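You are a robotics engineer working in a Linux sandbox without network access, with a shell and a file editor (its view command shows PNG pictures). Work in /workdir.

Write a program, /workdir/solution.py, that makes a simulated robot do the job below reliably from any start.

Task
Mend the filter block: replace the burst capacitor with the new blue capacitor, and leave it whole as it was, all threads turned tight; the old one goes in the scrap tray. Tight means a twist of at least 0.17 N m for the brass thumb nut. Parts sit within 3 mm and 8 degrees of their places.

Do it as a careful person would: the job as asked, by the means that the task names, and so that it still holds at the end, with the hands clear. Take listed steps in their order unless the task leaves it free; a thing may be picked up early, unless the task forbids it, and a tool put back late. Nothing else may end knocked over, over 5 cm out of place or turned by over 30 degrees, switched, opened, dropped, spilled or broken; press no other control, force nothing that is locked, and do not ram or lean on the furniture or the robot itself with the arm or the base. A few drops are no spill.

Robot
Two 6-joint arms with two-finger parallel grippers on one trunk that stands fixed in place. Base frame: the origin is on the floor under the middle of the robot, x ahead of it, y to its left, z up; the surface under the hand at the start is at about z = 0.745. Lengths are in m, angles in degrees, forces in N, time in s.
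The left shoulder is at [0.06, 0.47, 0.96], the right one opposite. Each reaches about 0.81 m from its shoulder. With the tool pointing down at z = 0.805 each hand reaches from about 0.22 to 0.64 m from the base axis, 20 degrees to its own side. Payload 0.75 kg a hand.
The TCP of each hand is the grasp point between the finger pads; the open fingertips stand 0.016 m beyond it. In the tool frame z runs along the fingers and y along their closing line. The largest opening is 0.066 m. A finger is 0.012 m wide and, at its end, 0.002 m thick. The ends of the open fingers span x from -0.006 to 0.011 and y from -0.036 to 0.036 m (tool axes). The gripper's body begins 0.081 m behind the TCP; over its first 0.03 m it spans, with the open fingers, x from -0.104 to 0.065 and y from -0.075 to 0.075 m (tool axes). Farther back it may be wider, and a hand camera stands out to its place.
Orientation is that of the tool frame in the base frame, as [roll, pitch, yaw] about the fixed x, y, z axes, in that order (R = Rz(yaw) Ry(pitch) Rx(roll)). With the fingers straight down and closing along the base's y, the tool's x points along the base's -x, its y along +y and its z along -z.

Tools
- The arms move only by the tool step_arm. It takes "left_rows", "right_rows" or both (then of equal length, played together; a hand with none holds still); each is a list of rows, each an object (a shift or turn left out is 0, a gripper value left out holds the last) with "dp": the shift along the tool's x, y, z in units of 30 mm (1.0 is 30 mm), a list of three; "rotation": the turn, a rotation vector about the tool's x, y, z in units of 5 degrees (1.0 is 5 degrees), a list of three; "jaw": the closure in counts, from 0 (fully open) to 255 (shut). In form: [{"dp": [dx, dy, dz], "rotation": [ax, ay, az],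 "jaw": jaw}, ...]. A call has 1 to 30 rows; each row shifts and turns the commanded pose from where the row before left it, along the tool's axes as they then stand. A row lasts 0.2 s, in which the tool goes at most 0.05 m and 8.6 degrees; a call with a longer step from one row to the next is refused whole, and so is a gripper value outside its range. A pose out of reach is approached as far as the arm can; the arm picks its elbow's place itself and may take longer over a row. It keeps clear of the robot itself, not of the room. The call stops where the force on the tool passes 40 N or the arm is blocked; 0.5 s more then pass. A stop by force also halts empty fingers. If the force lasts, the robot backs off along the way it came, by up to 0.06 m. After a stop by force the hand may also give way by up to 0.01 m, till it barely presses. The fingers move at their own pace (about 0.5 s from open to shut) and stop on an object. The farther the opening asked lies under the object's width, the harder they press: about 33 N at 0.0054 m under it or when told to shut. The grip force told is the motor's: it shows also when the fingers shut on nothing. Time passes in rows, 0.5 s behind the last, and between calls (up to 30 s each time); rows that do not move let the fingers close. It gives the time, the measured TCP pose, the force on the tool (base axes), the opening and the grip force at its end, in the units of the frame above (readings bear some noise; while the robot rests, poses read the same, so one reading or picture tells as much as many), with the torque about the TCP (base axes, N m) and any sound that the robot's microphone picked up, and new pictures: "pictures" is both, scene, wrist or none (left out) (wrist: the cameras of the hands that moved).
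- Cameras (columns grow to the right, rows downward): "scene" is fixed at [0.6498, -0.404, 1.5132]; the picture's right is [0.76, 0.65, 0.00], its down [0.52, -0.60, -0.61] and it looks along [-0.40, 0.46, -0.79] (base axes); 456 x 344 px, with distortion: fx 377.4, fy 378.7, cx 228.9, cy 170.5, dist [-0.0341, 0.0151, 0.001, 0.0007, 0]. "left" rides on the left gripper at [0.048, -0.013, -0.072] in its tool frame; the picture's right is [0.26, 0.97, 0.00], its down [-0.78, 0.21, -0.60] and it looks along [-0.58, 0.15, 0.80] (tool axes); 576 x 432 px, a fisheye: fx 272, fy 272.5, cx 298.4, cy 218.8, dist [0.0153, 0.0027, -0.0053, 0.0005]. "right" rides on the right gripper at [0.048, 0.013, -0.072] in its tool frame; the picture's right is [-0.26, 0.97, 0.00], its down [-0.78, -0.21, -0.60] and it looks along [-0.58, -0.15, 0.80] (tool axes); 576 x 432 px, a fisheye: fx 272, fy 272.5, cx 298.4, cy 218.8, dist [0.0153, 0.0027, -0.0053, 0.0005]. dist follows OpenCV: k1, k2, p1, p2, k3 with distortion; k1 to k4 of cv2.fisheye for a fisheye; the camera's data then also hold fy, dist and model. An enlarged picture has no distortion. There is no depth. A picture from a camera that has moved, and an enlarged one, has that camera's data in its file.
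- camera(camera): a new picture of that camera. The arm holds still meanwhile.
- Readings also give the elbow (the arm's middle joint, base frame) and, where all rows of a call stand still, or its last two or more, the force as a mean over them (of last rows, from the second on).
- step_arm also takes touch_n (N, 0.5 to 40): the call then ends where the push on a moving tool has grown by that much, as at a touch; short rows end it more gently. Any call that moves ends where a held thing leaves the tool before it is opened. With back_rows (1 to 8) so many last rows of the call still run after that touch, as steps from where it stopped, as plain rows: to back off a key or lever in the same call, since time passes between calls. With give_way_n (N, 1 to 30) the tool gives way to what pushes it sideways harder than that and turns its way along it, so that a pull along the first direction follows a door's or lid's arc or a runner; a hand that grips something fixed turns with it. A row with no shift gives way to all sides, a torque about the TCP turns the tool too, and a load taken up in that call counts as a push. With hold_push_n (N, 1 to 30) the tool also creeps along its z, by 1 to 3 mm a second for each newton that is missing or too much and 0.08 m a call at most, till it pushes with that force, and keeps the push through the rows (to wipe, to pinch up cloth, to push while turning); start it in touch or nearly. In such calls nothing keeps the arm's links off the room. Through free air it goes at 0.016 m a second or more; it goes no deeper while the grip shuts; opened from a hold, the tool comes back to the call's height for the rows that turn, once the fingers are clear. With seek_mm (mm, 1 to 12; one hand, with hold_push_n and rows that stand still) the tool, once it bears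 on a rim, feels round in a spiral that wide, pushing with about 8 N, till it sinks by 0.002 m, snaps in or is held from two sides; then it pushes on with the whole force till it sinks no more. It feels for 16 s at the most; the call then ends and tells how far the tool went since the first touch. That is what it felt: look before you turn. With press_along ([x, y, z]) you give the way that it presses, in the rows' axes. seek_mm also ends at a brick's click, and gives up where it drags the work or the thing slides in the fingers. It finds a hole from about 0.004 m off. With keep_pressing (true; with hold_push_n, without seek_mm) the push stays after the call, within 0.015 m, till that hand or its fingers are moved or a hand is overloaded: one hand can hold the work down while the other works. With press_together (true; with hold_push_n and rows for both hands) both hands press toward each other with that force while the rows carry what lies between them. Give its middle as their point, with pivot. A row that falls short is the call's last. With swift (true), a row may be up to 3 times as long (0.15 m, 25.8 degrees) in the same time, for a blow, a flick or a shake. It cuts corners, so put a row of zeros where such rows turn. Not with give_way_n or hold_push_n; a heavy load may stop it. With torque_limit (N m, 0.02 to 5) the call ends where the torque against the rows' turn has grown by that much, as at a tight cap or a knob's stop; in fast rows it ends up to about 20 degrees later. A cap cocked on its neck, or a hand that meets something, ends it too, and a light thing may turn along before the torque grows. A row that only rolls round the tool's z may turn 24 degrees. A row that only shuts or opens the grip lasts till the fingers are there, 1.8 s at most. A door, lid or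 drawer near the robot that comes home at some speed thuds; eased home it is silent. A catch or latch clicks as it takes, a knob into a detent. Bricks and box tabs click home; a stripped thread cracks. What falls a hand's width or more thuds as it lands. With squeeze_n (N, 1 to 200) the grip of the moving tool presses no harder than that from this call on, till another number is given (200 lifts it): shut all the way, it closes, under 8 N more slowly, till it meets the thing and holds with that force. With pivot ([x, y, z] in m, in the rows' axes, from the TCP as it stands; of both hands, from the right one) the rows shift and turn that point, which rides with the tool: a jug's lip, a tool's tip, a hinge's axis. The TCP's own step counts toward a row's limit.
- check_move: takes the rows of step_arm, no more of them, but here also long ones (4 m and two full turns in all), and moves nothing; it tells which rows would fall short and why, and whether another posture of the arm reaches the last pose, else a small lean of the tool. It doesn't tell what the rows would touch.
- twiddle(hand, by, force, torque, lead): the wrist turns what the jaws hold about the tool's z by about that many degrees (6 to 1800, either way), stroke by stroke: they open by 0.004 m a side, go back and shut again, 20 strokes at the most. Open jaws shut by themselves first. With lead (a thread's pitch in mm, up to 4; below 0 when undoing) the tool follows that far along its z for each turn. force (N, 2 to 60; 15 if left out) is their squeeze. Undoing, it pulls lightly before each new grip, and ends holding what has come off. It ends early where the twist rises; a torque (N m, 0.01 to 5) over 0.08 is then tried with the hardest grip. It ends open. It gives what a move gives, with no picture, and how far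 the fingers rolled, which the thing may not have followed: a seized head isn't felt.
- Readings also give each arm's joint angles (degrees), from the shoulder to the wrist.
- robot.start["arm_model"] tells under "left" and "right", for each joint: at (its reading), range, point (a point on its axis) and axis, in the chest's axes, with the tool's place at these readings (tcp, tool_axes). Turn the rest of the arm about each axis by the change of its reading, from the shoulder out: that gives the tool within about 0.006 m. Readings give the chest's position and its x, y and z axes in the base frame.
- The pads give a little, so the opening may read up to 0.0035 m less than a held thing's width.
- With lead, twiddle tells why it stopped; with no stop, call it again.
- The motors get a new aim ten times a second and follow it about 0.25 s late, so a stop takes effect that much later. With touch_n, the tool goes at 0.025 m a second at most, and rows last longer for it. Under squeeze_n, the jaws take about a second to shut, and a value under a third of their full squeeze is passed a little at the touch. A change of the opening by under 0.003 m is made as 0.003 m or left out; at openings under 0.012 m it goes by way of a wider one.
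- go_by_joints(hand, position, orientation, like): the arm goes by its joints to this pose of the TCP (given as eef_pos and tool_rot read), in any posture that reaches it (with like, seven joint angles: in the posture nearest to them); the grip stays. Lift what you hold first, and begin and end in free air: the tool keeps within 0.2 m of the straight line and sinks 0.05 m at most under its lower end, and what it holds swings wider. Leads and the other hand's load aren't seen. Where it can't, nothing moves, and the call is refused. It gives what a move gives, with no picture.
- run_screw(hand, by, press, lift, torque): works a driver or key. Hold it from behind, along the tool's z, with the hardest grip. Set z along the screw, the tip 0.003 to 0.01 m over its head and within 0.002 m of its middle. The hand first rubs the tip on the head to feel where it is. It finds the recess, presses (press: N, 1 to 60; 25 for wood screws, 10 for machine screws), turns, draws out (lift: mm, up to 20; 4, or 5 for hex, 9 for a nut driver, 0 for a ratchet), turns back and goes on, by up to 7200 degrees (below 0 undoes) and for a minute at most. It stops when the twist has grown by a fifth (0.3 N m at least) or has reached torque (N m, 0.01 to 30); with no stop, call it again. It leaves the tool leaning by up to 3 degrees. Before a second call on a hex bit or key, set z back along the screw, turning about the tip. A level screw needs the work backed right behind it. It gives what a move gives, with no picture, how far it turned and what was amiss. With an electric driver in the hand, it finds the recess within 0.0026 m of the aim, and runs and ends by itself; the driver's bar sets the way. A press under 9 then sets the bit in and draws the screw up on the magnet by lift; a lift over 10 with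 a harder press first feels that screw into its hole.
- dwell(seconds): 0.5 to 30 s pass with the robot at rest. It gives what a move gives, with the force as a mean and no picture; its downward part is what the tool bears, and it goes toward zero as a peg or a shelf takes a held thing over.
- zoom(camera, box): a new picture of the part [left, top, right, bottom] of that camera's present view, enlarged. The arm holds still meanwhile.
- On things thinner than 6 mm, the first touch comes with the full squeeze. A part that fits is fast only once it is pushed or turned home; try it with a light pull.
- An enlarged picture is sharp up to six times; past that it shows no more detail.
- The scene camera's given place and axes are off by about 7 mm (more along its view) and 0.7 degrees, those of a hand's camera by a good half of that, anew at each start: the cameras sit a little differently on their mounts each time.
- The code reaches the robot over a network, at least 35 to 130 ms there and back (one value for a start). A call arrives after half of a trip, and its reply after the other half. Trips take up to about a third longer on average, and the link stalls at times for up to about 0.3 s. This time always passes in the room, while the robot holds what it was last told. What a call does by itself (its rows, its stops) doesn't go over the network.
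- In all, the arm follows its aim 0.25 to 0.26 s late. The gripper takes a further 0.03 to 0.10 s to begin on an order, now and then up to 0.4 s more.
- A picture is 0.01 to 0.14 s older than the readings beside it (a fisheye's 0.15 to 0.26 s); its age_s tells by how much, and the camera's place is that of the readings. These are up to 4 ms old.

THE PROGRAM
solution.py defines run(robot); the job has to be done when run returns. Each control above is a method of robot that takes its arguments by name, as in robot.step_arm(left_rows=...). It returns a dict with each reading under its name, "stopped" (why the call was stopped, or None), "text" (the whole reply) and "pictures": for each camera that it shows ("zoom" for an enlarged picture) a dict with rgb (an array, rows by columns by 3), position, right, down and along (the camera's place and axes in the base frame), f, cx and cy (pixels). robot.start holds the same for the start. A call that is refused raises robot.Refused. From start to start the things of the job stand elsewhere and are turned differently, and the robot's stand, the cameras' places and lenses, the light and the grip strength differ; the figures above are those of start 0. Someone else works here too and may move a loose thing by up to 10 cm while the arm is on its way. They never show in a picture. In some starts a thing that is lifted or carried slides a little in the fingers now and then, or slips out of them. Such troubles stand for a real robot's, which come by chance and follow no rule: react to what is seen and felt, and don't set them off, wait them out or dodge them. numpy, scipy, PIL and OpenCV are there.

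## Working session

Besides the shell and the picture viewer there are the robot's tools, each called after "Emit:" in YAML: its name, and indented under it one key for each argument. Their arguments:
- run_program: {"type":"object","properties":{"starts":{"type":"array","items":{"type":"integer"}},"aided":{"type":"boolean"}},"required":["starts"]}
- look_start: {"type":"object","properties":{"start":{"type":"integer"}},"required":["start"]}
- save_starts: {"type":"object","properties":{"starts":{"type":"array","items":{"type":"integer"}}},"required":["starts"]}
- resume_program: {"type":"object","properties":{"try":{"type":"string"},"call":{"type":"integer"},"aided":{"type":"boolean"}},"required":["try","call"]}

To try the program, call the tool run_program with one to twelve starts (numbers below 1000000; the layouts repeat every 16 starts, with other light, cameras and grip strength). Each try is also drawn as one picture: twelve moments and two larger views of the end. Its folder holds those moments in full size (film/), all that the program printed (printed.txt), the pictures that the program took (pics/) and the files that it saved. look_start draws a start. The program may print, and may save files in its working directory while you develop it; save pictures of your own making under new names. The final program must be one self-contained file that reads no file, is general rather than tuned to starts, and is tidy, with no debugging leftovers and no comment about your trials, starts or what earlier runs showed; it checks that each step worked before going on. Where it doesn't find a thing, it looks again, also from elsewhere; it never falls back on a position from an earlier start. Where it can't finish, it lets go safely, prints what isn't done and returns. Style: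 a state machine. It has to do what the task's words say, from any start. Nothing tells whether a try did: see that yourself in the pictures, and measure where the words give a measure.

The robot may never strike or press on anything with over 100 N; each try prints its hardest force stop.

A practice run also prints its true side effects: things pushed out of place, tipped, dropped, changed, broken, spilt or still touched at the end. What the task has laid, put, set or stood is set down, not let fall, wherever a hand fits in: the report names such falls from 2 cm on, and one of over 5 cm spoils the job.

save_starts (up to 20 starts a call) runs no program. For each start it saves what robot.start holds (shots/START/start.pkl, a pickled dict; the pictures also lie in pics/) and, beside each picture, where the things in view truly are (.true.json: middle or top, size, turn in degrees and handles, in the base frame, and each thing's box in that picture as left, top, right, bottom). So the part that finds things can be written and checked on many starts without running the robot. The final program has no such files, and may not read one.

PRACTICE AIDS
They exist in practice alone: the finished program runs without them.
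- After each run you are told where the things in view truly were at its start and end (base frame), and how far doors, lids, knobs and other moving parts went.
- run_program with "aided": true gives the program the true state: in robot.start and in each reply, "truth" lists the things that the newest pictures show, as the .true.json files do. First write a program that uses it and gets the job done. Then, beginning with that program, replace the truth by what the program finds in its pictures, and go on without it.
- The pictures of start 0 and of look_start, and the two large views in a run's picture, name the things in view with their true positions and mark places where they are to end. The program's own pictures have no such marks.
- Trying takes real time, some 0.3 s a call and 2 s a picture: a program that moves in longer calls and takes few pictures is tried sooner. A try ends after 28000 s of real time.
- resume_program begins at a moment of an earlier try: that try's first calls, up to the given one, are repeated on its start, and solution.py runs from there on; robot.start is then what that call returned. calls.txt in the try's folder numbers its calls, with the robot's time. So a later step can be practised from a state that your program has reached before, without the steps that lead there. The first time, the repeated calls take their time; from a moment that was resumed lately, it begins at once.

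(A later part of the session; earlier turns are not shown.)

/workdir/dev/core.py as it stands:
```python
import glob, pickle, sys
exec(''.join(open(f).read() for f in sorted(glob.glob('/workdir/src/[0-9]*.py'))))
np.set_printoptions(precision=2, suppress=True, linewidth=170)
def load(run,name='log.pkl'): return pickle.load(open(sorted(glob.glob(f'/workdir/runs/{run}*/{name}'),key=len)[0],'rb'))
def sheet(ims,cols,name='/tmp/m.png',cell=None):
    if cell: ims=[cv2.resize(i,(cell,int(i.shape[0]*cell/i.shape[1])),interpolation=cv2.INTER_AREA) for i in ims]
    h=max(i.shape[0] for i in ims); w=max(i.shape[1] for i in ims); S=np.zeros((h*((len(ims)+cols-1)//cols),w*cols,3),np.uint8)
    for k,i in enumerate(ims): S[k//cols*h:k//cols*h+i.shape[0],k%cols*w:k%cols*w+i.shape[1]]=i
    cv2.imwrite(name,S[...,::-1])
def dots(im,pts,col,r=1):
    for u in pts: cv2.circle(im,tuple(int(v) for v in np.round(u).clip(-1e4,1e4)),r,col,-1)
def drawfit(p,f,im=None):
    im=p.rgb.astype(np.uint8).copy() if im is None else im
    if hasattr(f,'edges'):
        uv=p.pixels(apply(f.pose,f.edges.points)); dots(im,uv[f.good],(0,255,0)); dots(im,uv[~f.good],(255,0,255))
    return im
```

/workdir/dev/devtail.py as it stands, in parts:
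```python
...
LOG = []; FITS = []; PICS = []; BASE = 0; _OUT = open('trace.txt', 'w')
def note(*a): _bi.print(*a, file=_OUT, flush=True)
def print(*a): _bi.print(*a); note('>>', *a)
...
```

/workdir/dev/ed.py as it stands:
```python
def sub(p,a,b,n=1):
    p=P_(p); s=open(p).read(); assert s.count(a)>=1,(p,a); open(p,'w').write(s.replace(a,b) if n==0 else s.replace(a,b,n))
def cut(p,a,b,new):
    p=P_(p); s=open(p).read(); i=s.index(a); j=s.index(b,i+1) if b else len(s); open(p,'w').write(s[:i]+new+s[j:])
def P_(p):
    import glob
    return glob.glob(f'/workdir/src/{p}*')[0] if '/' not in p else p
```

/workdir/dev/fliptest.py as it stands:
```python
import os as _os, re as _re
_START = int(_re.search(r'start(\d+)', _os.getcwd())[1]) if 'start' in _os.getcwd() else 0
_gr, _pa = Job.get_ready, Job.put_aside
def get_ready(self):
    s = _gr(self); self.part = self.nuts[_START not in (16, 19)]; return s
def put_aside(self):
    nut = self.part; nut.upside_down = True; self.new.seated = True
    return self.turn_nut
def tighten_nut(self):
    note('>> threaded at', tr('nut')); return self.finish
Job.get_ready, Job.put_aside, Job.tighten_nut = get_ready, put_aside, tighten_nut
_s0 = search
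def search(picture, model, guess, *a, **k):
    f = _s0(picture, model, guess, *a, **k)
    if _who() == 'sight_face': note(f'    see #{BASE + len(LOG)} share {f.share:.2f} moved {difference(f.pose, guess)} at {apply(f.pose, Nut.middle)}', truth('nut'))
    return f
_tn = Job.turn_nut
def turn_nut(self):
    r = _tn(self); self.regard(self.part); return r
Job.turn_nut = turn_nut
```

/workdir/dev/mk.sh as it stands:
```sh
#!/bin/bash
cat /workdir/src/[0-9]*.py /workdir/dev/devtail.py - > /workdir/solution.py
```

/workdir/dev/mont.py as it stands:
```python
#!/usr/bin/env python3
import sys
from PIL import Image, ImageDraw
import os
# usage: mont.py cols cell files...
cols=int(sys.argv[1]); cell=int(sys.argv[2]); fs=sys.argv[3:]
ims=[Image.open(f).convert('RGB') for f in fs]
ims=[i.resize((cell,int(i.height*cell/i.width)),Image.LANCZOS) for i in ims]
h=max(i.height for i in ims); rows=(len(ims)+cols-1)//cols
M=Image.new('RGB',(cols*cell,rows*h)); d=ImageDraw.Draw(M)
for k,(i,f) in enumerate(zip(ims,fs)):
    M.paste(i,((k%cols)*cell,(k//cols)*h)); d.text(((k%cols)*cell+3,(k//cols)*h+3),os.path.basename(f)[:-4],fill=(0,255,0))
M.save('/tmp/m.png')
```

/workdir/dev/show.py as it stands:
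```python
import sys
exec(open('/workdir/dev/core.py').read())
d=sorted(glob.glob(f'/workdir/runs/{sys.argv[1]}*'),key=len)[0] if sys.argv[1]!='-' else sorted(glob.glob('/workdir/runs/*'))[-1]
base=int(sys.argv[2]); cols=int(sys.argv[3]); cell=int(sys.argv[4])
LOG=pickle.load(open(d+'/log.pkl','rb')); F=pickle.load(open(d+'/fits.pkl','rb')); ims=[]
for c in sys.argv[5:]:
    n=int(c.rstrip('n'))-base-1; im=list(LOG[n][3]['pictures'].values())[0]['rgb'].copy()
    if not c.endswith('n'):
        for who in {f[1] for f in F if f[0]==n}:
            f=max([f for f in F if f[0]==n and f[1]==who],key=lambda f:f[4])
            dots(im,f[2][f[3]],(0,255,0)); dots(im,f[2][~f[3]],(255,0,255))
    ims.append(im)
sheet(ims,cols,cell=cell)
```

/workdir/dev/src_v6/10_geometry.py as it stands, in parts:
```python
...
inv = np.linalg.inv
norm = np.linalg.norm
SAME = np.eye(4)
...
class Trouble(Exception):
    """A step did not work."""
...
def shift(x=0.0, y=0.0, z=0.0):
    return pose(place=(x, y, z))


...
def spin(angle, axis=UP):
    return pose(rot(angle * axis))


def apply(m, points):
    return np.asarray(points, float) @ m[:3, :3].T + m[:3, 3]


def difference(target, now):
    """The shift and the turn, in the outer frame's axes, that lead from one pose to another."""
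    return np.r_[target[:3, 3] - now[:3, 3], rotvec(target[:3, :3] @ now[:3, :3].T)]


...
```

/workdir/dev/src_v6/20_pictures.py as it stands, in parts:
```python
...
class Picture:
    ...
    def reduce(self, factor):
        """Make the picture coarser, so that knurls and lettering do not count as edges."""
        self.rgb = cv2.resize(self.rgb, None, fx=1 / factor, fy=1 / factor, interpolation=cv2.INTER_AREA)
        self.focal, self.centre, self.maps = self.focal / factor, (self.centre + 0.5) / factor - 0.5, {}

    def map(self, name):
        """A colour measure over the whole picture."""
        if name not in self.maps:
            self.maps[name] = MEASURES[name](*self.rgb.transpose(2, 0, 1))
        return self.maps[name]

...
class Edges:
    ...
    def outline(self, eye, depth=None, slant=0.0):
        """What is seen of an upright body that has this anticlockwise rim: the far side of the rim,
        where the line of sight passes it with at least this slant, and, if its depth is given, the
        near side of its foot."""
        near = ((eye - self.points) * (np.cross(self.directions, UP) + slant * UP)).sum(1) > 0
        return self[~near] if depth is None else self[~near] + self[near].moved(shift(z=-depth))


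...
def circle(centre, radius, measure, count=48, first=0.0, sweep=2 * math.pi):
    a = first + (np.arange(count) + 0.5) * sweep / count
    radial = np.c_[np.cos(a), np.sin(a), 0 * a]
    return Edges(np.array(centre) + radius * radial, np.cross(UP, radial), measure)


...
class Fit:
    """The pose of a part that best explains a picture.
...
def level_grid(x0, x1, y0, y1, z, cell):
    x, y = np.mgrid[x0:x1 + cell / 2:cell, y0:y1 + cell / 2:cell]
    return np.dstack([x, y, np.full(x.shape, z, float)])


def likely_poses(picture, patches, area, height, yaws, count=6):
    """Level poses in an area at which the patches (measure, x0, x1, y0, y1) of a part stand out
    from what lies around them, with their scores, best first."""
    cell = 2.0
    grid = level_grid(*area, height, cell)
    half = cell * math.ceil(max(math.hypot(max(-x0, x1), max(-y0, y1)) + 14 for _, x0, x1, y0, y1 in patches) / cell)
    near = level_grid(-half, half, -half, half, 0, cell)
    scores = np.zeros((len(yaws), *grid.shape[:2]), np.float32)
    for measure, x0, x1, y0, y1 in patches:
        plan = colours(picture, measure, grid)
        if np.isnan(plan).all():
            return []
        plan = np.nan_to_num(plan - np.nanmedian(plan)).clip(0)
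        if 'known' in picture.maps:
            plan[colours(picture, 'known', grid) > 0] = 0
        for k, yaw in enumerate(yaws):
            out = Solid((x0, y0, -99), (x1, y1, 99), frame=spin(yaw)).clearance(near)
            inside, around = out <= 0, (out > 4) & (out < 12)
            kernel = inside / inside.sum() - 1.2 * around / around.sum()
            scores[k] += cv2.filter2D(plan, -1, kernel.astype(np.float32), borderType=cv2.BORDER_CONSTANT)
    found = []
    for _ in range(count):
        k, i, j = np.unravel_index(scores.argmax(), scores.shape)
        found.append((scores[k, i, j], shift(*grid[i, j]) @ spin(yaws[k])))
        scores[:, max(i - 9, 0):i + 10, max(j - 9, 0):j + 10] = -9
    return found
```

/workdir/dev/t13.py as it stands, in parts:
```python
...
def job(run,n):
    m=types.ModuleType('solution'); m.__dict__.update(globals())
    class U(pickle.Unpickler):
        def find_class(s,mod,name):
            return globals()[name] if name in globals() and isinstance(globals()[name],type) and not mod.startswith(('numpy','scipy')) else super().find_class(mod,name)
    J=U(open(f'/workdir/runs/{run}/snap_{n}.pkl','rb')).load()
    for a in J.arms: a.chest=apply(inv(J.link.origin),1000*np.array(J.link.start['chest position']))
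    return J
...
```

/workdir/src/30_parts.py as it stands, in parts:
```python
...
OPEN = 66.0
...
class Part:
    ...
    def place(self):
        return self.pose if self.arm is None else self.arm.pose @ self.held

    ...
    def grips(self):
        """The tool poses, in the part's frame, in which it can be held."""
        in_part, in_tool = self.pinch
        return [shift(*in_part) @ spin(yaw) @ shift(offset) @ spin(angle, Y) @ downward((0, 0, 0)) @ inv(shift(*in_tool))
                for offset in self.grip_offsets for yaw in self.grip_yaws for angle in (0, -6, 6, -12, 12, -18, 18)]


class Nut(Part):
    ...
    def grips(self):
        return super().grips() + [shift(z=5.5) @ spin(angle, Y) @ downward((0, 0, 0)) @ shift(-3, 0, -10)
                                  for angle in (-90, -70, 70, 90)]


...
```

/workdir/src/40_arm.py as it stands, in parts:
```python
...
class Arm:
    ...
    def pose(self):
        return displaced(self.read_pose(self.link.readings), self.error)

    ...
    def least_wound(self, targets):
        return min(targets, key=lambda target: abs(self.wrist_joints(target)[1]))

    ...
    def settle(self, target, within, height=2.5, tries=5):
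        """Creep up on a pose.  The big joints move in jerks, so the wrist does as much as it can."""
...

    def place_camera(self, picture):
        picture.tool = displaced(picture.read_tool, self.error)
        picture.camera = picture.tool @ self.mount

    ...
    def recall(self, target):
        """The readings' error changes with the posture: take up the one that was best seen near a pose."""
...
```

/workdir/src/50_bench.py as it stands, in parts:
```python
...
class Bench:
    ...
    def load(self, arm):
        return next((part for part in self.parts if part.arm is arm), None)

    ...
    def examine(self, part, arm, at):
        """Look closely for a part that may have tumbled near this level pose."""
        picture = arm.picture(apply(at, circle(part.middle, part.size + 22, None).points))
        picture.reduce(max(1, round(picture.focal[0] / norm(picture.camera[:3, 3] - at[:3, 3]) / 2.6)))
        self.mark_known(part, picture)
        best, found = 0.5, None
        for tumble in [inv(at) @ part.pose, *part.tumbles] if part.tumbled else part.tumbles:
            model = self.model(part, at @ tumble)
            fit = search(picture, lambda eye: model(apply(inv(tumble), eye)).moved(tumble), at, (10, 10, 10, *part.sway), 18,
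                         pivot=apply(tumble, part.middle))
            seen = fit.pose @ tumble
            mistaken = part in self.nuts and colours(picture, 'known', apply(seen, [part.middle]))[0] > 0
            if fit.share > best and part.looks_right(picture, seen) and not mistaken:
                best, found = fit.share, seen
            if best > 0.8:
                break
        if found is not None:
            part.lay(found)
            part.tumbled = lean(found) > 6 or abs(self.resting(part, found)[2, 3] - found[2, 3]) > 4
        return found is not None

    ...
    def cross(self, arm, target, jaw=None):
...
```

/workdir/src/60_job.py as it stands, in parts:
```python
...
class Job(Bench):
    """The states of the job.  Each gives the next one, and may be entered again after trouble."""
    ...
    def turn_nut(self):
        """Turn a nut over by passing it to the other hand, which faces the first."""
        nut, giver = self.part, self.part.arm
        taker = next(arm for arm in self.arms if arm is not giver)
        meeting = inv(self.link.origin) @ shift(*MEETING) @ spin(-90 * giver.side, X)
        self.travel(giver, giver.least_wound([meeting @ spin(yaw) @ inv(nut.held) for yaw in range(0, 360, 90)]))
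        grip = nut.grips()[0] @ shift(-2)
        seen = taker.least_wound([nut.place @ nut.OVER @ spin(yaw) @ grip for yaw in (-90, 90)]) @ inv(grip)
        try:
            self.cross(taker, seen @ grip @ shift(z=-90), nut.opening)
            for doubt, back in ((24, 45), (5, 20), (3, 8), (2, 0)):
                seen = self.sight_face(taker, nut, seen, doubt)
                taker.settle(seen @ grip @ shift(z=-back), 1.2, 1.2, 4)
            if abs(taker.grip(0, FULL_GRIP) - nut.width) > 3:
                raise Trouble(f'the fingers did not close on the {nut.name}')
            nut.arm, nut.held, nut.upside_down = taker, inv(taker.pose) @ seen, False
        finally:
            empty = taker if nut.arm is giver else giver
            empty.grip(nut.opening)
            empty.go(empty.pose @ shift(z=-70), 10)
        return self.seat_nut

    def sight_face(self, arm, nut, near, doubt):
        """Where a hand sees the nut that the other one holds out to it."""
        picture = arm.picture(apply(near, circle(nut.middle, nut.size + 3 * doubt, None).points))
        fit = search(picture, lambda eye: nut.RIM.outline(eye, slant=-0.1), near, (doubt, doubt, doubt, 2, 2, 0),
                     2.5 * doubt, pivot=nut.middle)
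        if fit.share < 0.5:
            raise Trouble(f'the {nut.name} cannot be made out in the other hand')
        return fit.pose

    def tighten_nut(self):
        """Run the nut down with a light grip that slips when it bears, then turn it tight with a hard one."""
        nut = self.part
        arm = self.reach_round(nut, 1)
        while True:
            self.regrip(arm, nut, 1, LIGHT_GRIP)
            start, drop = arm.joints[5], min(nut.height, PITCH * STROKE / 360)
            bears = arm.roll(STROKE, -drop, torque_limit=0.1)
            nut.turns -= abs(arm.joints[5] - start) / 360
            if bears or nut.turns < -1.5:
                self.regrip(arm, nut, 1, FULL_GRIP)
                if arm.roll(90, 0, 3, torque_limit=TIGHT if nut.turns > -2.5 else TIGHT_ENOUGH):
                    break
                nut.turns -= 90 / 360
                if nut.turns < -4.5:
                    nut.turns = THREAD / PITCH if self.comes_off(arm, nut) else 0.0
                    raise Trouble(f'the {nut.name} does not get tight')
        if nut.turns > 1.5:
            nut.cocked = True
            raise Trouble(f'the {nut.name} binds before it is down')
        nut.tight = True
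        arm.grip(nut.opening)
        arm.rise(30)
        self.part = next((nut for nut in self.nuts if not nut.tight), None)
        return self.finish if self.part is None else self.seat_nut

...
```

Emit:
run_program:
  starts: [16,19,28,17,20,25]
  aided: true

```text
start 16: the program ran to its end; ended at 316 s after 180 calls; force stops 0; side effects: none; picture: runs/048_start16/film.png
truly, at the start (base frame, m): grey filter cover middle [0.375, 0.03, 0.8], turned -90.0 degrees; blue capacitor middle [0.472, 0.245, 0.768], turned 171.0 degrees; brass thumb nut middle [0.375, 0.094, 0.823], turned -90.0 degrees; brass thumb nut middle [0.375, -0.034, 0.823], turned -90.0 degrees; scrap tray top [0.398, -0.195, 0.761], turned -90.0 degrees; scrap tray middle [0.398, -0.195, 0.769], turned -90.0 degrees; filter block middle [0.403, 0.03, 0.793], turned -90.0 degrees; filter board middle [0.388, 0.03, 0.761], turned -90.0 degrees; speaker plug middle [0.528, -0.17, 0.752], turned -177.0 degrees; dummy load middle [0.608, -0.09, 0.781], turned -90.0 degrees; speaker lead middle [0.574, -0.315, 0.748]
truly, at the end (base frame, m): grey filter cover middle [0.375, 0.03, 0.8], turned -90.0 degrees; blue capacitor middle [0.472, 0.245, 0.768], turned 171.0 degrees; brass thumb nut middle [0.374, 0.094, 0.829], turned 147.0 degrees; brass thumb nut middle [0.375, -0.034, 0.823], turned -90.0 degrees; scrap tray top [0.398, -0.195, 0.761], turned -90.0 degrees; scrap tray middle [0.398, -0.195, 0.769], turned -90.0 degrees; spare power valve middle [0.58, 0.42, 0.817], turned -90.0 degrees; spare rectifier valve middle [0.58, 0.36, 0.815], turned -90.0 degrees; glass fuse middle [0.537, 0.26, 0.779], turned -90.0 degrees; blackened fuse middle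 [0.537, 0.215, 0.779], turned -90.0 degrees; valve rack middle [0.565, 0.3, 0.756], turned -90.0 degrees; speaker lead middle [0.574, -0.315, 0.748]; spare preamp valve middle [0.585, 0.245, 0.798], turned -90.0 degrees; speaker plug middle [0.528, -0.17, 0.752], turned -177.0 degrees; glass beaker middle [0.63, 0.505, 0.8], turned -90.0 degrees; filter block middle [0.403, 0.03, 0.793], turned -90.0 degrees
truly, parts that move: test button slides from 0 (shut) to 2 (open) mm: -0 at the start, -0 to -0 on the way, -0 at the end; valve type knob turns from -50 (shut) to 100 (open) degrees: -0 at the start, -0 to -0 on the way, -0 at the end; bench outlet switch turns from -12 (shut) to 12 (open) degrees: -12 at the start, -12 to -12 on the way, -12 at the end
seat_nut: the left nut is upside down
turn_nut: the left nut cannot be made out in the other hand
turn_nut: the left nut cannot be made out in the other hand
turn_nut: the left nut cannot be made out in the other hand

start 19: the program ran to its end; ended at 241 s after 123 calls; force stops 0; side effects: none; picture: runs/048_start19/film.png
truly, at the start (base frame, m): grey filter cover middle [0.425, 0.08, 0.8], turned -90.0 degrees; blue capacitor middle [0.344, 0.152, 0.768], turned -86.0 degrees; brass thumb nut middle [0.425, 0.144, 0.823], turned -90.0 degrees; brass thumb nut middle [0.425, 0.016, 0.823], turned -90.0 degrees; scrap tray top [0.448, -0.145, 0.761], turned -90.0 degrees; filter block middle [0.453, 0.08, 0.793], turned -90.0 degrees; scrap tray middle [0.448, -0.145, 0.769], turned -90.0 degrees; filter board middle [0.438, 0.08, 0.761], turned -90.0 degrees; spare preamp valve middle [0.635, 0.295, 0.798], turned -90.0 degrees; speaker plug middle [0.578, -0.12, 0.752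], turned -177.0 degrees; spare rectifier valve middle [0.63, 0.41, 0.815], turned -90.0 degrees
truly, at the end (base frame, m): grey filter cover middle [0.424, 0.08, 0.8], turned -90.0 degrees; blue capacitor middle [0.344, 0.152, 0.768], turned -86.0 degrees; brass thumb nut middle [0.345, 0.062, 0.762], turned 173.0 degrees; brass thumb nut middle [0.425, 0.016, 0.823], turned -90.0 degrees; scrap tray top [0.448, -0.145, 0.761], turned -90.0 degrees; glass fuse middle [0.587, 0.31, 0.779], turned -90.0 degrees; scrap tray middle [0.448, -0.145, 0.769], turned -90.0 degrees; blackened fuse middle [0.587, 0.265, 0.779], turned -90.0 degrees; spare rectifier valve middle [0.63, 0.41, 0.815], turned -90.0 degrees; valve rack middle [0.615, 0.35, 0.756], turned -90.0 degrees; spare preamp valve middle [0.635, 0.295, 0.798], turned -90.0 degrees; filter block middle [0.452, 0.08, 0.793], turned -90.0 degrees; filter board middle [0.438, 0.08, 0.761], turned -90.0 degrees; speaker lead middle [0.624, -0.265, 0.748]; rectifier retainer middle [0.673, -0.588, 0.857], turned to -0.0 degrees (shut 0.0, open 14.0); speaker plug middle [0.578, -0.12, 0.752], turned -177.0 degrees
truly, parts that move: test button slides from 0 (shut) to 2 (open) mm: -0 at the start, -0 to -0 on the way, -0 at the end; valve type knob turns from -50 (shut) to 100 (open) degrees: -0 at the start, -0 to -0 on the way, -0 at the end; bench outlet switch turns from -12 (shut) to 12 (open) degrees: -12 at the start, -12 to -12 on the way, -12 at the end; rectifier retainer turns from 0 (shut) to 14 (open) degrees: -0 at the start, -0 to -0 on the way, -0 at the end
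turn_nut: the left nut cannot be made out in the other hand
turn_nut: the left nut cannot be made out in the other hand
turn_nut: the left nut cannot be made out in the other hand
turn_nut: the left nut cannot be made out in the other hand
turn_nut: the left nut cannot be made out in the other hand
turn_nut: the left nut cannot be made out in the other hand
turn_nut: the left nut cannot be made out in the other hand
turn_nut: the left nut cannot be made out in the other hand
Not done: the burst capacitor is not in the scrap tray
Not done: the left nut is not tight

start 28: the program ran to its end; ended at 307 s after 196 calls; force stops 0; side effects: none; picture: runs/048_start28/film.png
truly, at the start (base frame, m): grey filter cover middle [0.375, -0.02, 0.8], turned -90.0 degrees; blue capacitor middle [0.339, 0.173, 0.768], turned 1.0 degrees; brass thumb nut middle [0.375, 0.044, 0.823], turned -90.0 degrees; brass thumb nut middle [0.375, -0.084, 0.823], turned -90.0 degrees; scrap tray top [0.398, -0.245, 0.761], turned -90.0 degrees; filter block middle [0.403, -0.02, 0.793], turned -90.0 degrees; filter board middle [0.388, -0.02, 0.761], turned -90.0 degrees; scrap tray middle [0.398, -0.245, 0.769], turned -90.0 degrees; spare preamp valve middle [0.585, 0.195, 0.798], turned -90.0 degrees; valve rack middle [0.565, 0.25, 0.756], turned -90.0 degrees; spare rectifier valve middle [0.58, 0.31, 0.815], turned -90.0 degrees; speaker plug middle [0.528, -0.22, 0.752], turned -177.0 degrees; dummy load middle [0.607, -0.14, 0.781], turned -90.0 degrees; spare power valve middle [0.58, 0.37, 0.817], turned -90.0 degrees; test button middle [0.717, 0.155, 0.822], slid to -0.0 (shut 0.0, open 0.002); bench outlet switch middle [0.709, 0.05, 0.784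], turned to -12.0 degrees (shut -12.0, open 12.0)
truly, at the end (base frame, m): grey filter cover middle [0.375, -0.02, 0.8], turned -90.0 degrees; blue capacitor middle [0.339, 0.173, 0.768], turned 1.0 degrees; brass thumb nut middle [0.375, 0.044, 0.823], turned -90.0 degrees; brass thumb nut middle [0.375, -0.084, 0.829], turned 170.0 degrees; scrap tray top [0.398, -0.245, 0.761], turned -90.0 degrees; scrap tray middle [0.398, -0.245, 0.769], turned -90.0 degrees; spare power valve middle [0.58, 0.37, 0.817], turned -90.0 degrees; spare rectifier valve middle [0.58, 0.31, 0.815], turned -90.0 degrees; speaker plug middle [0.528, -0.22, 0.752], turned -177.0 degrees; glass fuse middle [0.537, 0.21, 0.779], turned -90.0 degrees; speaker lead middle [0.574, -0.365, 0.748]; valve rack middle [0.565, 0.25, 0.756], turned -90.0 degrees; glass beaker middle [0.63, 0.455, 0.8], turned -90.0 degrees; filter block middle [0.403, -0.02, 0.793], turned -90.0 degrees; amplifier cord middle [0.661, -0.378, 0.768]; filter board middle [0.388, -0.02, 0.761], turned -90.0 degrees
truly, parts that move: test button slides from 0 (shut) to 2 (open) mm: -0 at the start, -0 to -0 on the way, -0 at the end; bench outlet switch turns from -12 (shut) to 12 (open) degrees: -12 at the start, -12 to -12 on the way, -12 at the end; valve type knob turns from -50 (shut) to 100 (open) degrees: -0 at the start, -0 to -0 on the way, -0 at the end
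seat_nut: the right nut is upside down
turn_nut: the right nut cannot be made out in the other hand

start 17: the program ran to its end; ended at 296 s after 171 calls; force stops 0; side effects: none; picture: runs/048_start17/film.png
truly, at the start (base frame, m): grey filter cover middle [0.475, 0.13, 0.8], turned -90.0 degrees; blue capacitor middle [0.514, 0.366, 0.768], turned -54.0 degrees; brass thumb nut middle [0.475, 0.194, 0.823], turned -90.0 degrees; brass thumb nut middle [0.475, 0.066, 0.823], turned -90.0 degrees; scrap tray top [0.498, -0.095, 0.761], turned -90.0 degrees; scrap tray middle [0.498, -0.095, 0.769], turned -90.0 degrees; filter block middle [0.503, 0.13, 0.793], turned -90.0 degrees; filter board middle [0.488, 0.13, 0.761], turned -90.0 degrees; speaker plug middle [0.628, -0.07, 0.752], turned -177.0 degrees; dummy load middle [0.708, 0.01, 0.781], turned -90.0 degrees; speaker lead middle [0.674, -0.215, 0.748]
truly, at the end (base frame, m): grey filter cover middle [0.475, 0.13, 0.8], turned -90.0 degrees; blue capacitor middle [0.514, 0.366, 0.768], turned -54.0 degrees; brass thumb nut middle [0.475, 0.194, 0.823], turned -90.0 degrees; brass thumb nut middle [0.475, 0.066, 0.829], turned -143.0 degrees; scrap tray top [0.498, -0.095, 0.761], turned -90.0 degrees; filter block middle [0.503, 0.13, 0.793], turned -90.0 degrees; filter board middle [0.488, 0.13, 0.761], turned -90.0 degrees; glass fuse middle [0.637, 0.36, 0.779], turned -90.0 degrees; blackened fuse middle [0.637, 0.315, 0.779], turned -90.0 degrees; scrap tray middle [0.498, -0.095, 0.769], turned -90.0 degrees; spare rectifier valve middle [0.68, 0.46, 0.815], turned -90.0 degrees; valve rack middle [0.665, 0.4, 0.756], turned -90.0 degrees; spare preamp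 valve middle [0.685, 0.345, 0.798], turned -90.0 degrees; spare power valve middle [0.68, 0.52, 0.817], turned -90.0 degrees
truly, parts that move: test button slides from 0 (shut) to 2 (open) mm: -0 at the start, -0 to -0 on the way, -0 at the end; valve type knob turns from -50 (shut) to 100 (open) degrees: -0 at the start, -0 to -0 on the way, -0 at the end; bench outlet switch turns from -12 (shut) to 12 (open) degrees: -12 at the start, -12 to -12 on the way, -12 at the end
seat_nut: the right nut is upside down

start 20: the program ran to its end; ended at 359 s after 206 calls; force stops 0; side effects: none; picture: runs/048_start20/film.png
truly, at the start (base frame, m): grey filter cover middle [0.425, -0.02, 0.8], turned -90.0 degrees; blue capacitor middle [0.411, 0.217, 0.768], turned 60.0 degrees; brass thumb nut middle [0.425, 0.044, 0.823], turned -90.0 degrees; brass thumb nut middle [0.425, -0.084, 0.823], turned -90.0 degrees; scrap tray top [0.448, -0.245, 0.761], turned -90.0 degrees; filter block middle [0.453, -0.02, 0.793], turned -90.0 degrees; filter board middle [0.438, -0.02, 0.761], turned -90.0 degrees; scrap tray middle [0.448, -0.245, 0.769], turned -90.0 degrees; spare preamp valve middle [0.635, 0.195, 0.798], turned -90.0 degrees; speaker plug middle [0.578, -0.22, 0.752], turned -177.0 degrees; valve rack middle [0.615, 0.25, 0.756], turned -90.0 degrees; spare rectifier valve middle [0.63, 0.31, 0.815], turned -90.0 degrees; dummy load middle [0.658, -0.14, 0.781], turned -90.0 degrees; spare power valve middle [0.63, 0.37, 0.817], turned -90.0 degrees
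truly, at the end (base frame, m): grey filter cover middle [0.425, -0.02, 0.8], turned -90.0 degrees; blue capacitor middle [0.411, 0.216, 0.768], turned 60.0 degrees; brass thumb nut middle [0.425, 0.044, 0.823], turned -90.0 degrees; brass thumb nut middle [0.425, -0.084, 0.829], turned 142.0 degrees; scrap tray top [0.448, -0.245, 0.761], turned -90.0 degrees; scrap tray middle [0.448, -0.245, 0.769], turned -90.0 degrees; spare power valve middle [0.63, 0.37, 0.817], turned -90.0 degrees; spare rectifier valve middle [0.63, 0.31, 0.815], turned -90.0 degrees; speaker plug middle [0.578, -0.22, 0.752], turned -177.0 degrees; glass fuse middle [0.587, 0.21, 0.779], turned -90.0 degrees; speaker lead middle [0.624, -0.365, 0.748]; valve rack middle [0.615, 0.25, 0.756], turned -90.0 degrees; blackened fuse middle [0.587, 0.165, 0.779], turned -90.0 degrees; spare preamp valve middle [0.635, 0.195, 0.798], turned -90.0 degrees; glass beaker middle [0.68, 0.455, 0.8], turned -90.0 degrees; filter block middle [0.453, -0.02, 0.793], turned -90.0 degrees
truly, parts that move: test button slides from 0 (shut) to 2 (open) mm: -0 at the start, -0 to -0 on the way, -0 at the end; valve type knob turns from -50 (shut) to 100 (open) degrees: -0 at the start, -0 to -0 on the way, -0 at the end; bench outlet switch turns from -12 (shut) to 12 (open) degrees: -12 at the start, -12 to -12 on the way, -12 at the end
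seat_nut: the right nut is upside down
turn_nut: the right nut cannot be made out in the other hand
turn_nut: the right nut cannot be made out in the other hand
turn_nut: the right nut cannot be made out in the other hand
turn_nut: the right nut cannot be made out in the other hand
turn_nut: the right nut cannot be made out in the other hand

start 25: the program ran to its end; ended at 287 s after 167 calls; force stops 0; side effects: none; picture: runs/048_start25/film.png
truly, at the start (base frame, m): grey filter cover middle [0.425, 0.18, 0.8], turned -90.0 degrees; blue capacitor middle [0.344, 0.121, 0.768], turned -176.0 degrees; brass thumb nut middle [0.425, 0.244, 0.823], turned -90.0 degrees; brass thumb nut middle [0.425, 0.116, 0.823], turned -90.0 degrees; scrap tray top [0.448, -0.045, 0.761], turned -90.0 degrees; filter block middle [0.453, 0.18, 0.793], turned -90.0 degrees; scrap tray middle [0.448, -0.045, 0.769], turned -90.0 degrees; blackened fuse middle [0.587, 0.365, 0.779], turned -90.0 degrees; glass fuse middle [0.587, 0.41, 0.779], turned -90.0 degrees; filter board middle [0.438, 0.18, 0.761], turned -90.0 degrees; spare preamp valve middle [0.635, 0.395, 0.798], turned -90.0 degrees; spare rectifier valve middle [0.63, 0.51, 0.815], turned -90.0 degrees; valve rack middle [0.615, 0.45, 0.756], turned -90.0 degrees; spare power valve middle [0.63, 0.57, 0.817], turned -90.0 degrees; speaker plug middle [0.578, -0.02, 0.752], turned -177.0 degrees; test button middle [0.767, 0.355, 0.822], slid to -0.0 (shut 0.0, open 0.002)
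truly, at the end (base frame, m): grey filter cover middle [0.425, 0.18, 0.8], turned -90.0 degrees; blue capacitor middle [0.344, 0.121, 0.768], turned -176.0 degrees; brass thumb nut middle [0.425, 0.244, 0.823], turned -90.0 degrees; brass thumb nut middle [0.425, 0.116, 0.829], turned 112.0 degrees; scrap tray top [0.448, -0.045, 0.761], turned -90.0 degrees; filter block middle [0.453, 0.18, 0.793], turned -90.0 degrees; filter board middle [0.438, 0.18, 0.761], turned -90.0 degrees; blackened fuse middle [0.587, 0.365, 0.779], turned -90.0 degrees; glass fuse middle [0.587, 0.41, 0.779], turned -90.0 degrees; spare preamp valve middle [0.635, 0.395, 0.798], turned -90.0 degrees; spare rectifier valve middle [0.63, 0.51, 0.815], turned -90.0 degrees; valve rack middle [0.615, 0.45, 0.756], turned -90.0 degrees; rectifier retainer middle [0.673, -0.488, 0.857], turned to -0.0 degrees (shut 0.0, open 14.0); scrap tray middle [0.448, -0.045, 0.769], turned -90.0 degrees; left power valve retainer middle [0.672, -0.554, 0.857], turned to -0.0 degrees (shut 0.0, open 14.0); rectifier valve middle [0.687, -0.497, 0.833], turned -91.0 degrees
truly, parts that move: test button slides from 0 (shut) to 2 (open) mm: -0 at the start, -0 to -0 on the way, -0 at the end; valve type knob turns from -50 (shut) to 100 (open) degrees: -0 at the start, -0 to -0 on the way, -0 at the end; bench outlet switch turns from -12 (shut) to 12 (open) degrees: -12 at the start, -12 to -12 on the way, -12 at the end; amplifier power switch turns from -18 (shut) to 18 (open) degrees: -18 at the start, -18 to -18 on the way, -18 at the end; rectifier retainer turns from 0 (shut) to 14 (open) degrees: -0 at the start, -0 to -0 on the way, -0 at the end; left power valve retainer turns from 0 (shut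) to 14 (open) degrees: -0 at the start, -0 to -0 on the way, -0 at the end
seat_nut: the right nut is upside down
```

```bash
cd /workdir; python3 dev/sum.py 048 | grep -v '^ *$'; grep -h -B1 '== seat_nut' runs/048*/trace.txt | grep regard | cut -c1-130;  grep -h 'see #' runs/048*/trace.txt | cut -c1-60 | paste - - - - | sed 's/  */ /g' | cut -c1-220
```

```text
048_start16 t=316 real 649 cpu 13 gr0 un8 tn48 sn68 r104 tn106 r112 tn113 r119 tn120 r126 tn127 sn143 f177
   seek@102(8s) 
   !! t=190 seat_nut: the left nut is upside down
   !! t=209 turn_nut: the left nut cannot be made out in the other hand
   !! t=222 turn_nut: the left nut cannot be made out in the other hand
   !! t=236 turn_nut: the left nut cannot be made out in the other hand
   !! t=311 threaded at <brass t [-1, 64, 11] 147.0 0> <brass t [0, -64, 5] -90.0 0>
048_start17 t=296 real 565 cpu 13 gr0 un9 tn51 sn71 r106 tn108 sn126 f168
   !! t=189 seat_nut: the right nut is upside down
   seek@163(5s) 
   !! t=290 threaded at <brass t [0, 64, 5] -90.0 0> <brass t [0, -64, 11] -143.0 0>
048_start19 t=241 real 444 cpu 9 gr0 un11 tn55 r61 tn62 r68 tn69 r75 tn76 r82 tn83 r89 tn90 r96 tn97 r103 tn104 gu110 f120
   !! t=120 turn_nut: the left nut cannot be made out in the other hand
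   !! t=134 turn_nut: the left nut cannot be made out in the other hand
   !! t=146 turn_nut: the left nut cannot be made out in the other hand
   !! t=160 turn_nut: the left nut cannot be made out in the other hand
   !! t=173 turn_nut: the left nut cannot be made out in the other hand
   !! t=186 turn_nut: the left nut cannot be made out in the other hand
   !! t=200 turn_nut: the left nut cannot be made out in the other hand
   !! t=213 turn_nut: the left nut cannot be made out in the other hand
   !! t=235 Not done: the burst capacitor is not in the scrap tray
   !! t=235 Not done: the left nut is not tight
048_start20 t=359 real 718 cpu 15 gr0 un11 tn50 sn68 r107 tn109 r115 tn116 r122 tn123 r129 tn130 r136 tn137 r143 tn144 sn161 f203
   seek@105(7s) 
   !! t=191 seat_nut: the right nut is upside down
   !! t=210 turn_nut: the right nut cannot be made out in the other hand
   !! t=222 turn_nut: the right nut cannot be made out in the other hand
   !! t=235 turn_nut: the right nut cannot be made out in the other hand
   !! t=248 turn_nut: the right nut cannot be made out in the other hand
   !! t=261 turn_nut: the right nut cannot be made out in the other hand
   seek@198(7s) 
   !! t=354 threaded at <brass t [0, 64, 5] -90.0 0> <brass t [0, -64, 11] 142.0 0>
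048_start25 t=287 real 592 cpu 15 gr0 un11 tn50 sn71 r104 tn106 sn124 f164
   lost:capacitor 
   !! t=186 seat_nut: the right nut is upside down
   seek@159(7s) 
   !! t=282 threaded at <brass t [0, 64, 5] -90.0 0> <brass t [0, -64, 11] 112.0 0>
048_start28 t=307 real 649 cpu 14 gr0 un8 tn48 sn70 r108 tn110 r125 tn126 sn149 f193
   !! t=183 seat_nut: the right nut is upside down
   !! t=211 turn_nut: the right nut cannot be made out in the other hand
   unseen:#149 
   !! t=302 threaded at <brass t [0, 64, 5] -90.0 0> <brass t [0, -64, 11] 170.0 0>
    regard #68 left nut True share 0.69 of 1 held [ 3.97 -0.13 18.54] change [ 0.91 -0.8  -0.58 -0.08 -2.58 -0.09] place [-15.97 -
    regard #143 left nut True share 0.76 of 1 held [ 4.   -0.26 20.03] change [0.54 0.55 0.01 0.09 0.46 0.07] place [-13.39 -17.4 
    regard #71 right nut True share 0.63 of 5 held [ 2.69  0.   17.34] change [-0.22 -0.48 -1.5   0.16 -2.58 -0.05] place [-152.11
    regard #126 right nut True share 0.53 of 5 held [ 3.48  0.14 17.29] change [ 1.21 -0.42 -2.69  0.   -3.04 -0.03] place [-151.1
    regard #68 right nut True share 0.70 of 2 held [ 2.65 -0.22 20.26] change [ 0.01 -0.36  0.06 -0.01 -0.56  0.06] place [-97.43 
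    regard #161 right nut True share 0.63 of 5 held [ 0.29 -0.2  18.31] change [-0.95  0.75 -0.9   0.11  3.5   0.03] place [-95.5 
    regard #71 right nut True share 0.56 of 5 held [ 3.6  -0.03 18.17] change [-0.02 -0.57 -0.49 -0.02 -3.48 -0.07] place [-105.41
    regard #124 right nut True share 0.59 of 5 held [ 2.37 -0.11 17.64] change [ 0.65 -0.43 -1.54  0.07  0.62 -0.02] place [-101.2
    regard #70 right nut True share 0.50 of 5 held [ 0.46  0.49 19.81] change [-1.37  0.22  1.13 -0.09  0.36  0.01] place [-72.35 
    regard #149 right nut False share 0.23 of 5 held [ 0.9  -1.28 18.78] change [0. 0. 0. 0. 0. 0.] place [-70.38  24.61 182.14] <
 see #52 share 0.90 moved [27.14 -3.6 7.32 -0.32 -0. 	 see #55 share 0.93 moved [-0.14 0.86 1.12 -0.71 -0.01 	 see #57 share 0.93 moved [-0.13 -0.07 0.07 -0.4 -0.01 	 see #60 share 0.93 moved [-0.05 0.01 -0.22 -0.77 0.03
 see #110 share 0.11 moved [ 66.41 -0.66 -29.54 0.07 	 see #117 share 0.24 moved [-47.05 -5.91 -7.5 0.01 	 see #124 share 0.22 moved [ 61.07 -4.89 -29.08 0.1 	 see #131 share 0.89 moved [28.65 -3.16 7.82 -0.26 -0. 
 see #133 share 0.81 moved [-0.32 -0.35 1.68 -0.9 -0. 	 see #136 share 0.85 moved [ 0.19 0.5 0.45 -1.5 0.01	 see #138 share 0.89 moved [ 0.19 0.01 0.18 -1.06 -0. 	 see #55 share 0.93 moved [ -7.91 -2.6 -12.74 -0.42 -
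 see #59 share 0.84 moved [-0.57 0.82 0.53 -0.75 -0.01 	 see #62 share 0.93 moved [ 0.3 -0.32 0.41 -0.97 -0.03 	 see #65 share 0.89 moved [-0.29 -0.14 -0.03 -1.23 -0.02 	 see #112 share 0.93 moved [ -7.4 -3.46 -13.53 -0.
 see #115 share 0.75 moved [ 0.34 1.65 0.57 -0.73 -0. 	 see #117 share 0.70 moved [ 0.28 0.58 0.14 -0.64 0. 	 see #121 share 0.71 moved [ 0.08 -0.42 -0.12 -0.82 -0. 	 see #59 share 0.13 moved [ 0.86 5.64 1.52 0.04 -0. 
 see #66 share 0.23 moved [23.79 2.34 -5.66 -0.03 0. 	 see #73 share 0.21 moved [65.06 -0.24 -3.61 -0.05 0. 	 see #80 share 0.13 moved [-0.27 2.89 0.49 0.03 -0. 	 see #87 share 0.16 moved [-3.33 4.03 0.98 0.02 -0. 
 see #94 share 0.13 moved [-0.33 6.68 0.78 0.01 -0. 	 see #101 share 0.21 moved [65.04 -1.12 -3.47 -0.04 0. 	 see #108 share 0.13 moved [-0.34 2.6 1.21 0.02 -0. 	 see #55 share 0.84 moved [-0.12 -8.47 9.1 -0.04 -0. 
 see #58 share 0.89 moved [ 1. -1. -2.71 0.03 -0. 	 see #60 share 0.93 moved [ 1.02 0.5 -0.99 0.03 -0. 	 see #62 share 0.93 moved [ 0.17 0.5 -0.78 -0.31 0.01 	 see #113 share 0.35 moved [ 59.65 -1.45 -29.96 -0.07 
 see #120 share 0.16 moved [ 2.4 -9.8 -0.68 -0.04 -0. 	 see #127 share 0.27 moved [ 60.11 -3.31 -29.38 -0.07 	 see #134 share 0.16 moved [ 0.16 -7.44 -0.53 0.03 -0. 	 see #141 share 0.19 moved [ -8.33 5.18 -52.61 -0.03 
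 see #148 share 0.84 moved [-0.58 -8.61 8.43 -0.19 0. 	 see #150 share 0.89 moved [ 1.79 -1.07 -1.58 0.64 -0. 	 see #152 share 0.85 moved [ 1.14 0.17 -0.55 0.21 0. 	 see #155 share 0.84 moved [-0.26 -0.57 -0.29 0.32 -0. 
 see #54 share 0.94 moved [-15.29 1.9 -12.61 -0.23 -	 see #58 share 0.89 moved [-0.58 1.68 1.1 -0.14 -0. 	 see #62 share 0.86 moved [-1.13 -0.03 0.53 -0.54 0. 	 see #65 share 0.92 moved [ 0.92 -0.33 0.15 -0.43 0.01 
 see #110 share 0.93 moved [-14.79 0.38 -14.49 -0.43 	 see #112 share 0.89 moved [ 0.15 1.96 1.07 -0.88 -0.01	 see #115 share 0.81 moved [-0.4 0.1 0.17 -0.96 -0.01	 see #118 share 0.93 moved [ 0.36 -0.09 0.79 -1.23 -0.01
 see #53 share 0.96 moved [-25.38 11.15 4.54 0.2 	 see #56 share 0.72 moved [ 0.5 0.52 -1.43 0.78 0.01 	 see #61 share 0.71 moved [ 1.13 0.77 0.35 1.23 0.03 	 see #64 share 0.70 moved [ 1.65 -0.01 -0.08 1.15 0.02 
 see #115 share 0.92 moved [-25.11 9.76 2.69 0.41 	 see #118 share 0.60 moved [ 1.11 -0.6 -1.63 0.63 0.01	 see #123 share 0.47 moved [1.4 1.22 0.77 0.5 0. 0.06	 see #130 share 0.81 moved [-25.65 10.04 2.28 0.26 
 see #133 share 0.64 moved [ 0.66 0.73 -1.9 0.87 0.01	 see #137 share 0.68 moved [ 1.96 -0.31 -0.09 0.95 0.01	 see #142 share 0.62 moved [ 0.75 1.14 0.05 0.94 -0.01	
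```

```bash
cd /workdir; python3 - <<'E'
exec(open('/workdir/dev/ed.py').read())
sub('20',"def likely_poses(picture, patches, area, height, yaws, count=6):","def likely_poses(picture, patches, area, height, yaws, count=6, frame=SAME):")
sub('20','''"""Level poses in an area at which the patches (measure, x0, x1, y0, y1) of a part stand out
    from what lies around them, with their scores, best first."""''','''"""Poses, level in an area of the frame, at which the patches (measure, x0, x1, y0, y1) of a part
    stand out from what lies around them, with their scores, best first."""''')
sub('20',"    grid = level_grid(*area, height, cell)\n","    grid = apply(frame, level_grid(*area, height, cell))\n")
sub('20',"found.append((scores[k, i, j], shift(*grid[i, j]) @ spin(yaws[k])))","found.append((scores[k, i, j], pose(frame[:3, :3], grid[i, j]) @ spin(yaws[k])))")
sub('50','''        picture = arm.picture(apply(at, circle(part.middle, part.size + 22, None).points))
        picture.reduce(max(1, round(picture.focal[0] / norm(picture.camera[:3, 3] - at[:3, 3]) / 2.6)))
''','''        picture = arm.close_up(at @ shift(*part.middle), part.size + 22)
''')
sub('40',"    def place_camera(self",'''    def close_up(self, at, radius):
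        """A picture of what lies so far round a pose, just as fine as the edge models are."""
        picture = self.picture(apply(at, circle((0, 0, 0), radius, None).points))
        picture.reduce(max(1, round(picture.focal[0] / norm(picture.camera[:3, 3] - at[:3, 3]) / 2.6)))
        return picture

    def place_camera(self''')
cut('60',"    def sight_face(self","    def tighten_nut",'''    def sight_face(self, arm, nut, near, doubt):
        """Where a hand sees the nut that the other one holds out to it, up to doubt from a pose."""
        picture = arm.close_up(near, nut.size + 12 + doubt)
        spots = likely_poses(picture, nut.patches, (-doubt, doubt, -doubt, doubt), 0, nut.yaws, 3, near @ shift(z=11))
        fits = [Fit(picture, lambda eye: nut.RIM.outline(eye, slant=-0.1), guess, (8, 8, 8, 2, 2, 0), nut.middle)
                for guess in (near, *(at @ shift(z=-11) for score, at in spots if score > 0.05))]
        fit = max(fits, key=lambda fit: fit.share)
        if fit.share < 0.5:
            raise Trouble(f'the {nut.name} cannot be made out in the other hand')
        return fit.pose

''')
sub('60',"((24, 45), (5, 20), (3, 8), (2, 0))","((70, 45), (10, 20), (6, 8), (6, 0))")
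E
cat > dev/t48.py <<'E'
exec(open('/workdir/dev/t13.py').read().split("if __name__")[0])
import re
for d in sorted(glob.glob('/workdir/runs/048*')):
    run=d.split('/')[-1]; LOG=pickle.load(open(d+'/log.pkl','rb')); T=open(d+'/trace.txt').read()
    for seg in T.split('== turn_nut at call ')[1:]:
        base=int(seg.split()[0]); J=job(run,base); nut=J.part; giver=nut.arm; taker=[a for a in J.arms if a is not giver][0]
        out=[]; seen=None
        for k,n in enumerate(map(int,re.findall(r'see #(\d+)',seg.split('\n==')[0]))):
            rep=LOG[n-1][3]; J.link.readings=[l[3] for l in LOG[:n] if 'left_eef_pos' in l[3]][-1]
            if seen is None:
                giver.recall(giver.pose); taker.recall(taker.pose)
                grip=nut.grips()[0]; seen=taker.least_wound([nut.place@nut.OVER@spin(y)@grip for y in (-90,90)])@inv(grip)
            J.link.call=lambda *a,**k: rep
            try: new=J.sight_face(taker,nut,seen,(70,10,6,6)[k])
            except Trouble: out.append('FAIL'); continue
            out.append(f'{SH:.2f} {difference(new,seen)[:3].round(1)}') if 0 else out.append(str(difference(new,seen)[:3].round(1))); seen=new
        print(run,base,*out)
E
python3 dev/t48.py
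```

```text
048_start16 48 [27.9 -2.8  7.8] [-0.7 -0.2  1.2] [-0.1  0.1  0.1] FAIL
048_start16 106 [28.9 -3.2  7.8]
048_start16 113 [29.5 -2.9  7.7]
048_start16 120 [29.4 -2.9  7. ]
048_start16 127 [29.  -2.8  7.6] [-0.9 -1.3  1.8] [0.1 0.4 0.6] [-0.  -0.2  0.3]
048_start17 51 [ -7.2  -2.5 -12. ] [-0.8  0.3  0.7] [ 0.3 -0.1  0.5] [-0.4 -0.3  0. ]
048_start17 108 [ -8.1  -3.3 -13.5] [0.  1.  0.8] [-0.2 -0.   0.4] [-0.6 -1.   0.1]
048_start19 55 FAIL
048_start19 62 FAIL
048_start19 69 FAIL
048_start19 76 FAIL
048_start19 83 FAIL
048_start19 90 FAIL
048_start19 97 FAIL
048_start19 104 FAIL
048_start20 50 [ 0.2 -7.9  9.7] [ 1.2 -1.6 -2.7] [ 1.3  0.1 -1. ] [-0.   0.9 -0.8]
048_start20 109 [ 0.3 -7.8  8.1]
048_start20 116 [-0.6 -6.7  8. ]
048_start20 123 [-0.6 -7.   8.2]
048_start20 130 [-0.7 -7.6  8. ]
048_start20 137 [-0.4 -6.7  7.8]
048_start20 144 [-0.4 -7.6  8.2] [ 2.1 -2.  -1.5] [ 1.5 -0.3 -0.6] [-0.  -0.9 -0.3]
048_start25 50 [-14.9   1.9 -11.8] [-0.7  1.5  1.1] [-1.2 -0.1  0.6] [ 1.  -0.3  0.1]
048_start25 106 [-14.4   0.2 -13.6] [-0.   1.6  1.2] [-0.4  0.2  0.2] [0.7 0.4 0.8]
048_start28 48 [-25.4  10.7   4.4] [ 1.2 -0.6 -1.6] [1.4 0.5 0.4] [ 1.7  0.2 -0.2]
048_start28 110 [-25.    8.9   2.7] [ 0.3  1.3 -1.3] [1.6 0.8 0.7]
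048_start28 126 [-25.6   9.9   2.8] [ 0.8  0.6 -1.8] [1.7 0.3 0.1] [ 2.3 -1.  -0.5]
```

```bash
cd /workdir; python3 dev/show.py 048_start19 0 1 500 59n; cp /tmp/m.png /tmp/a.png; python3 dev/show.py 048_start16 0 1 500 60; cp /tmp/m.png /tmp/b.png;  python3 dev/show.py 048_start28 0 1 500 142; python3 dev/mont.py 3 450 /tmp/a.png /tmp/b.png /tmp/m.png
```

```text
(no output)
```

View /tmp/m.png

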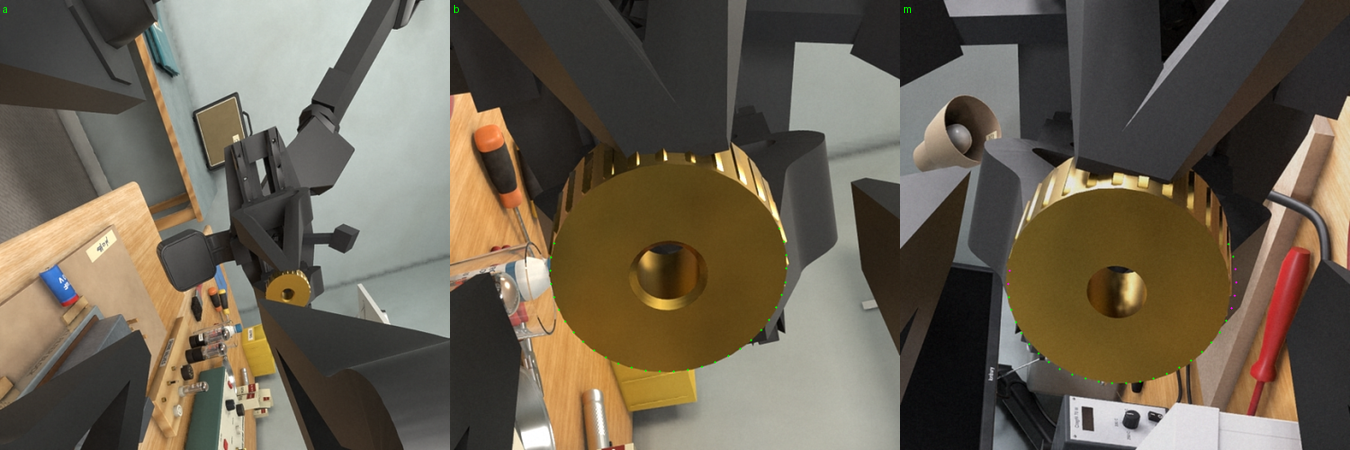

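```bash
cd /workdir; python3 - <<'E'
exec(open('/workdir/dev/ed.py').read())
cut('60',"            self.cross(taker, seen @ grip","            if abs(taker.grip",'''            self.cross(taker, seen @ grip @ shift(-30, 0, -90), OPEN)
            for doubt, back in ((70, 45), (10, 20), (6, 8), (6, 0)):
                fit = self.sight_face(taker, nut, seen, doubt)
                if fit.share > 0.5:
                    seen = fit.pose
                elif back > 10:
                    raise Trouble(f'the {nut.name} cannot be made out in the other hand')
                taker.settle(seen @ grip @ shift(z=-back), 1.2, 1.2, 4)
            taker.grip(nut.opening - 6)
''')
sub('60','''        fit = max(fits, key=lambda fit: fit.share)
        if fit.share < 0.5:
            raise Trouble(f'the {nut.name} cannot be made out in the other hand')
        return fit.pose
''','''        return max(fits, key=lambda fit: fit.share)
''')
sub('60',"            taker.grip(nut.opening - 6)\n","")
sub('60','"""Where a hand sees the nut that the other one holds out to it, up to doubt from a pose."""','"""The best fit of a nut that is held out to a hand, up to doubt from a pose."""')
s=open('/workdir/dev/fliptest.py').read()
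i=s.index('_s0 = search'); j=s.index('_tn = Job.turn_nut')
s=s[:i]+'''_s0 = Job.sight_face
def sight_face(self, arm, nut, near, doubt):
    f = _s0(self, arm, nut, near, doubt)
    note(f'    see #{BASE + len(LOG)} share {f.share:.2f} moved {difference(f.pose, near)[:3].round(1)}')
    return f
Job.sight_face = sight_face
'''+s[j:]
open('/workdir/dev/fliptest.py','w').write(s)
E
dev/mk.sh < dev/fliptest.py
```

```text
(no output)
```

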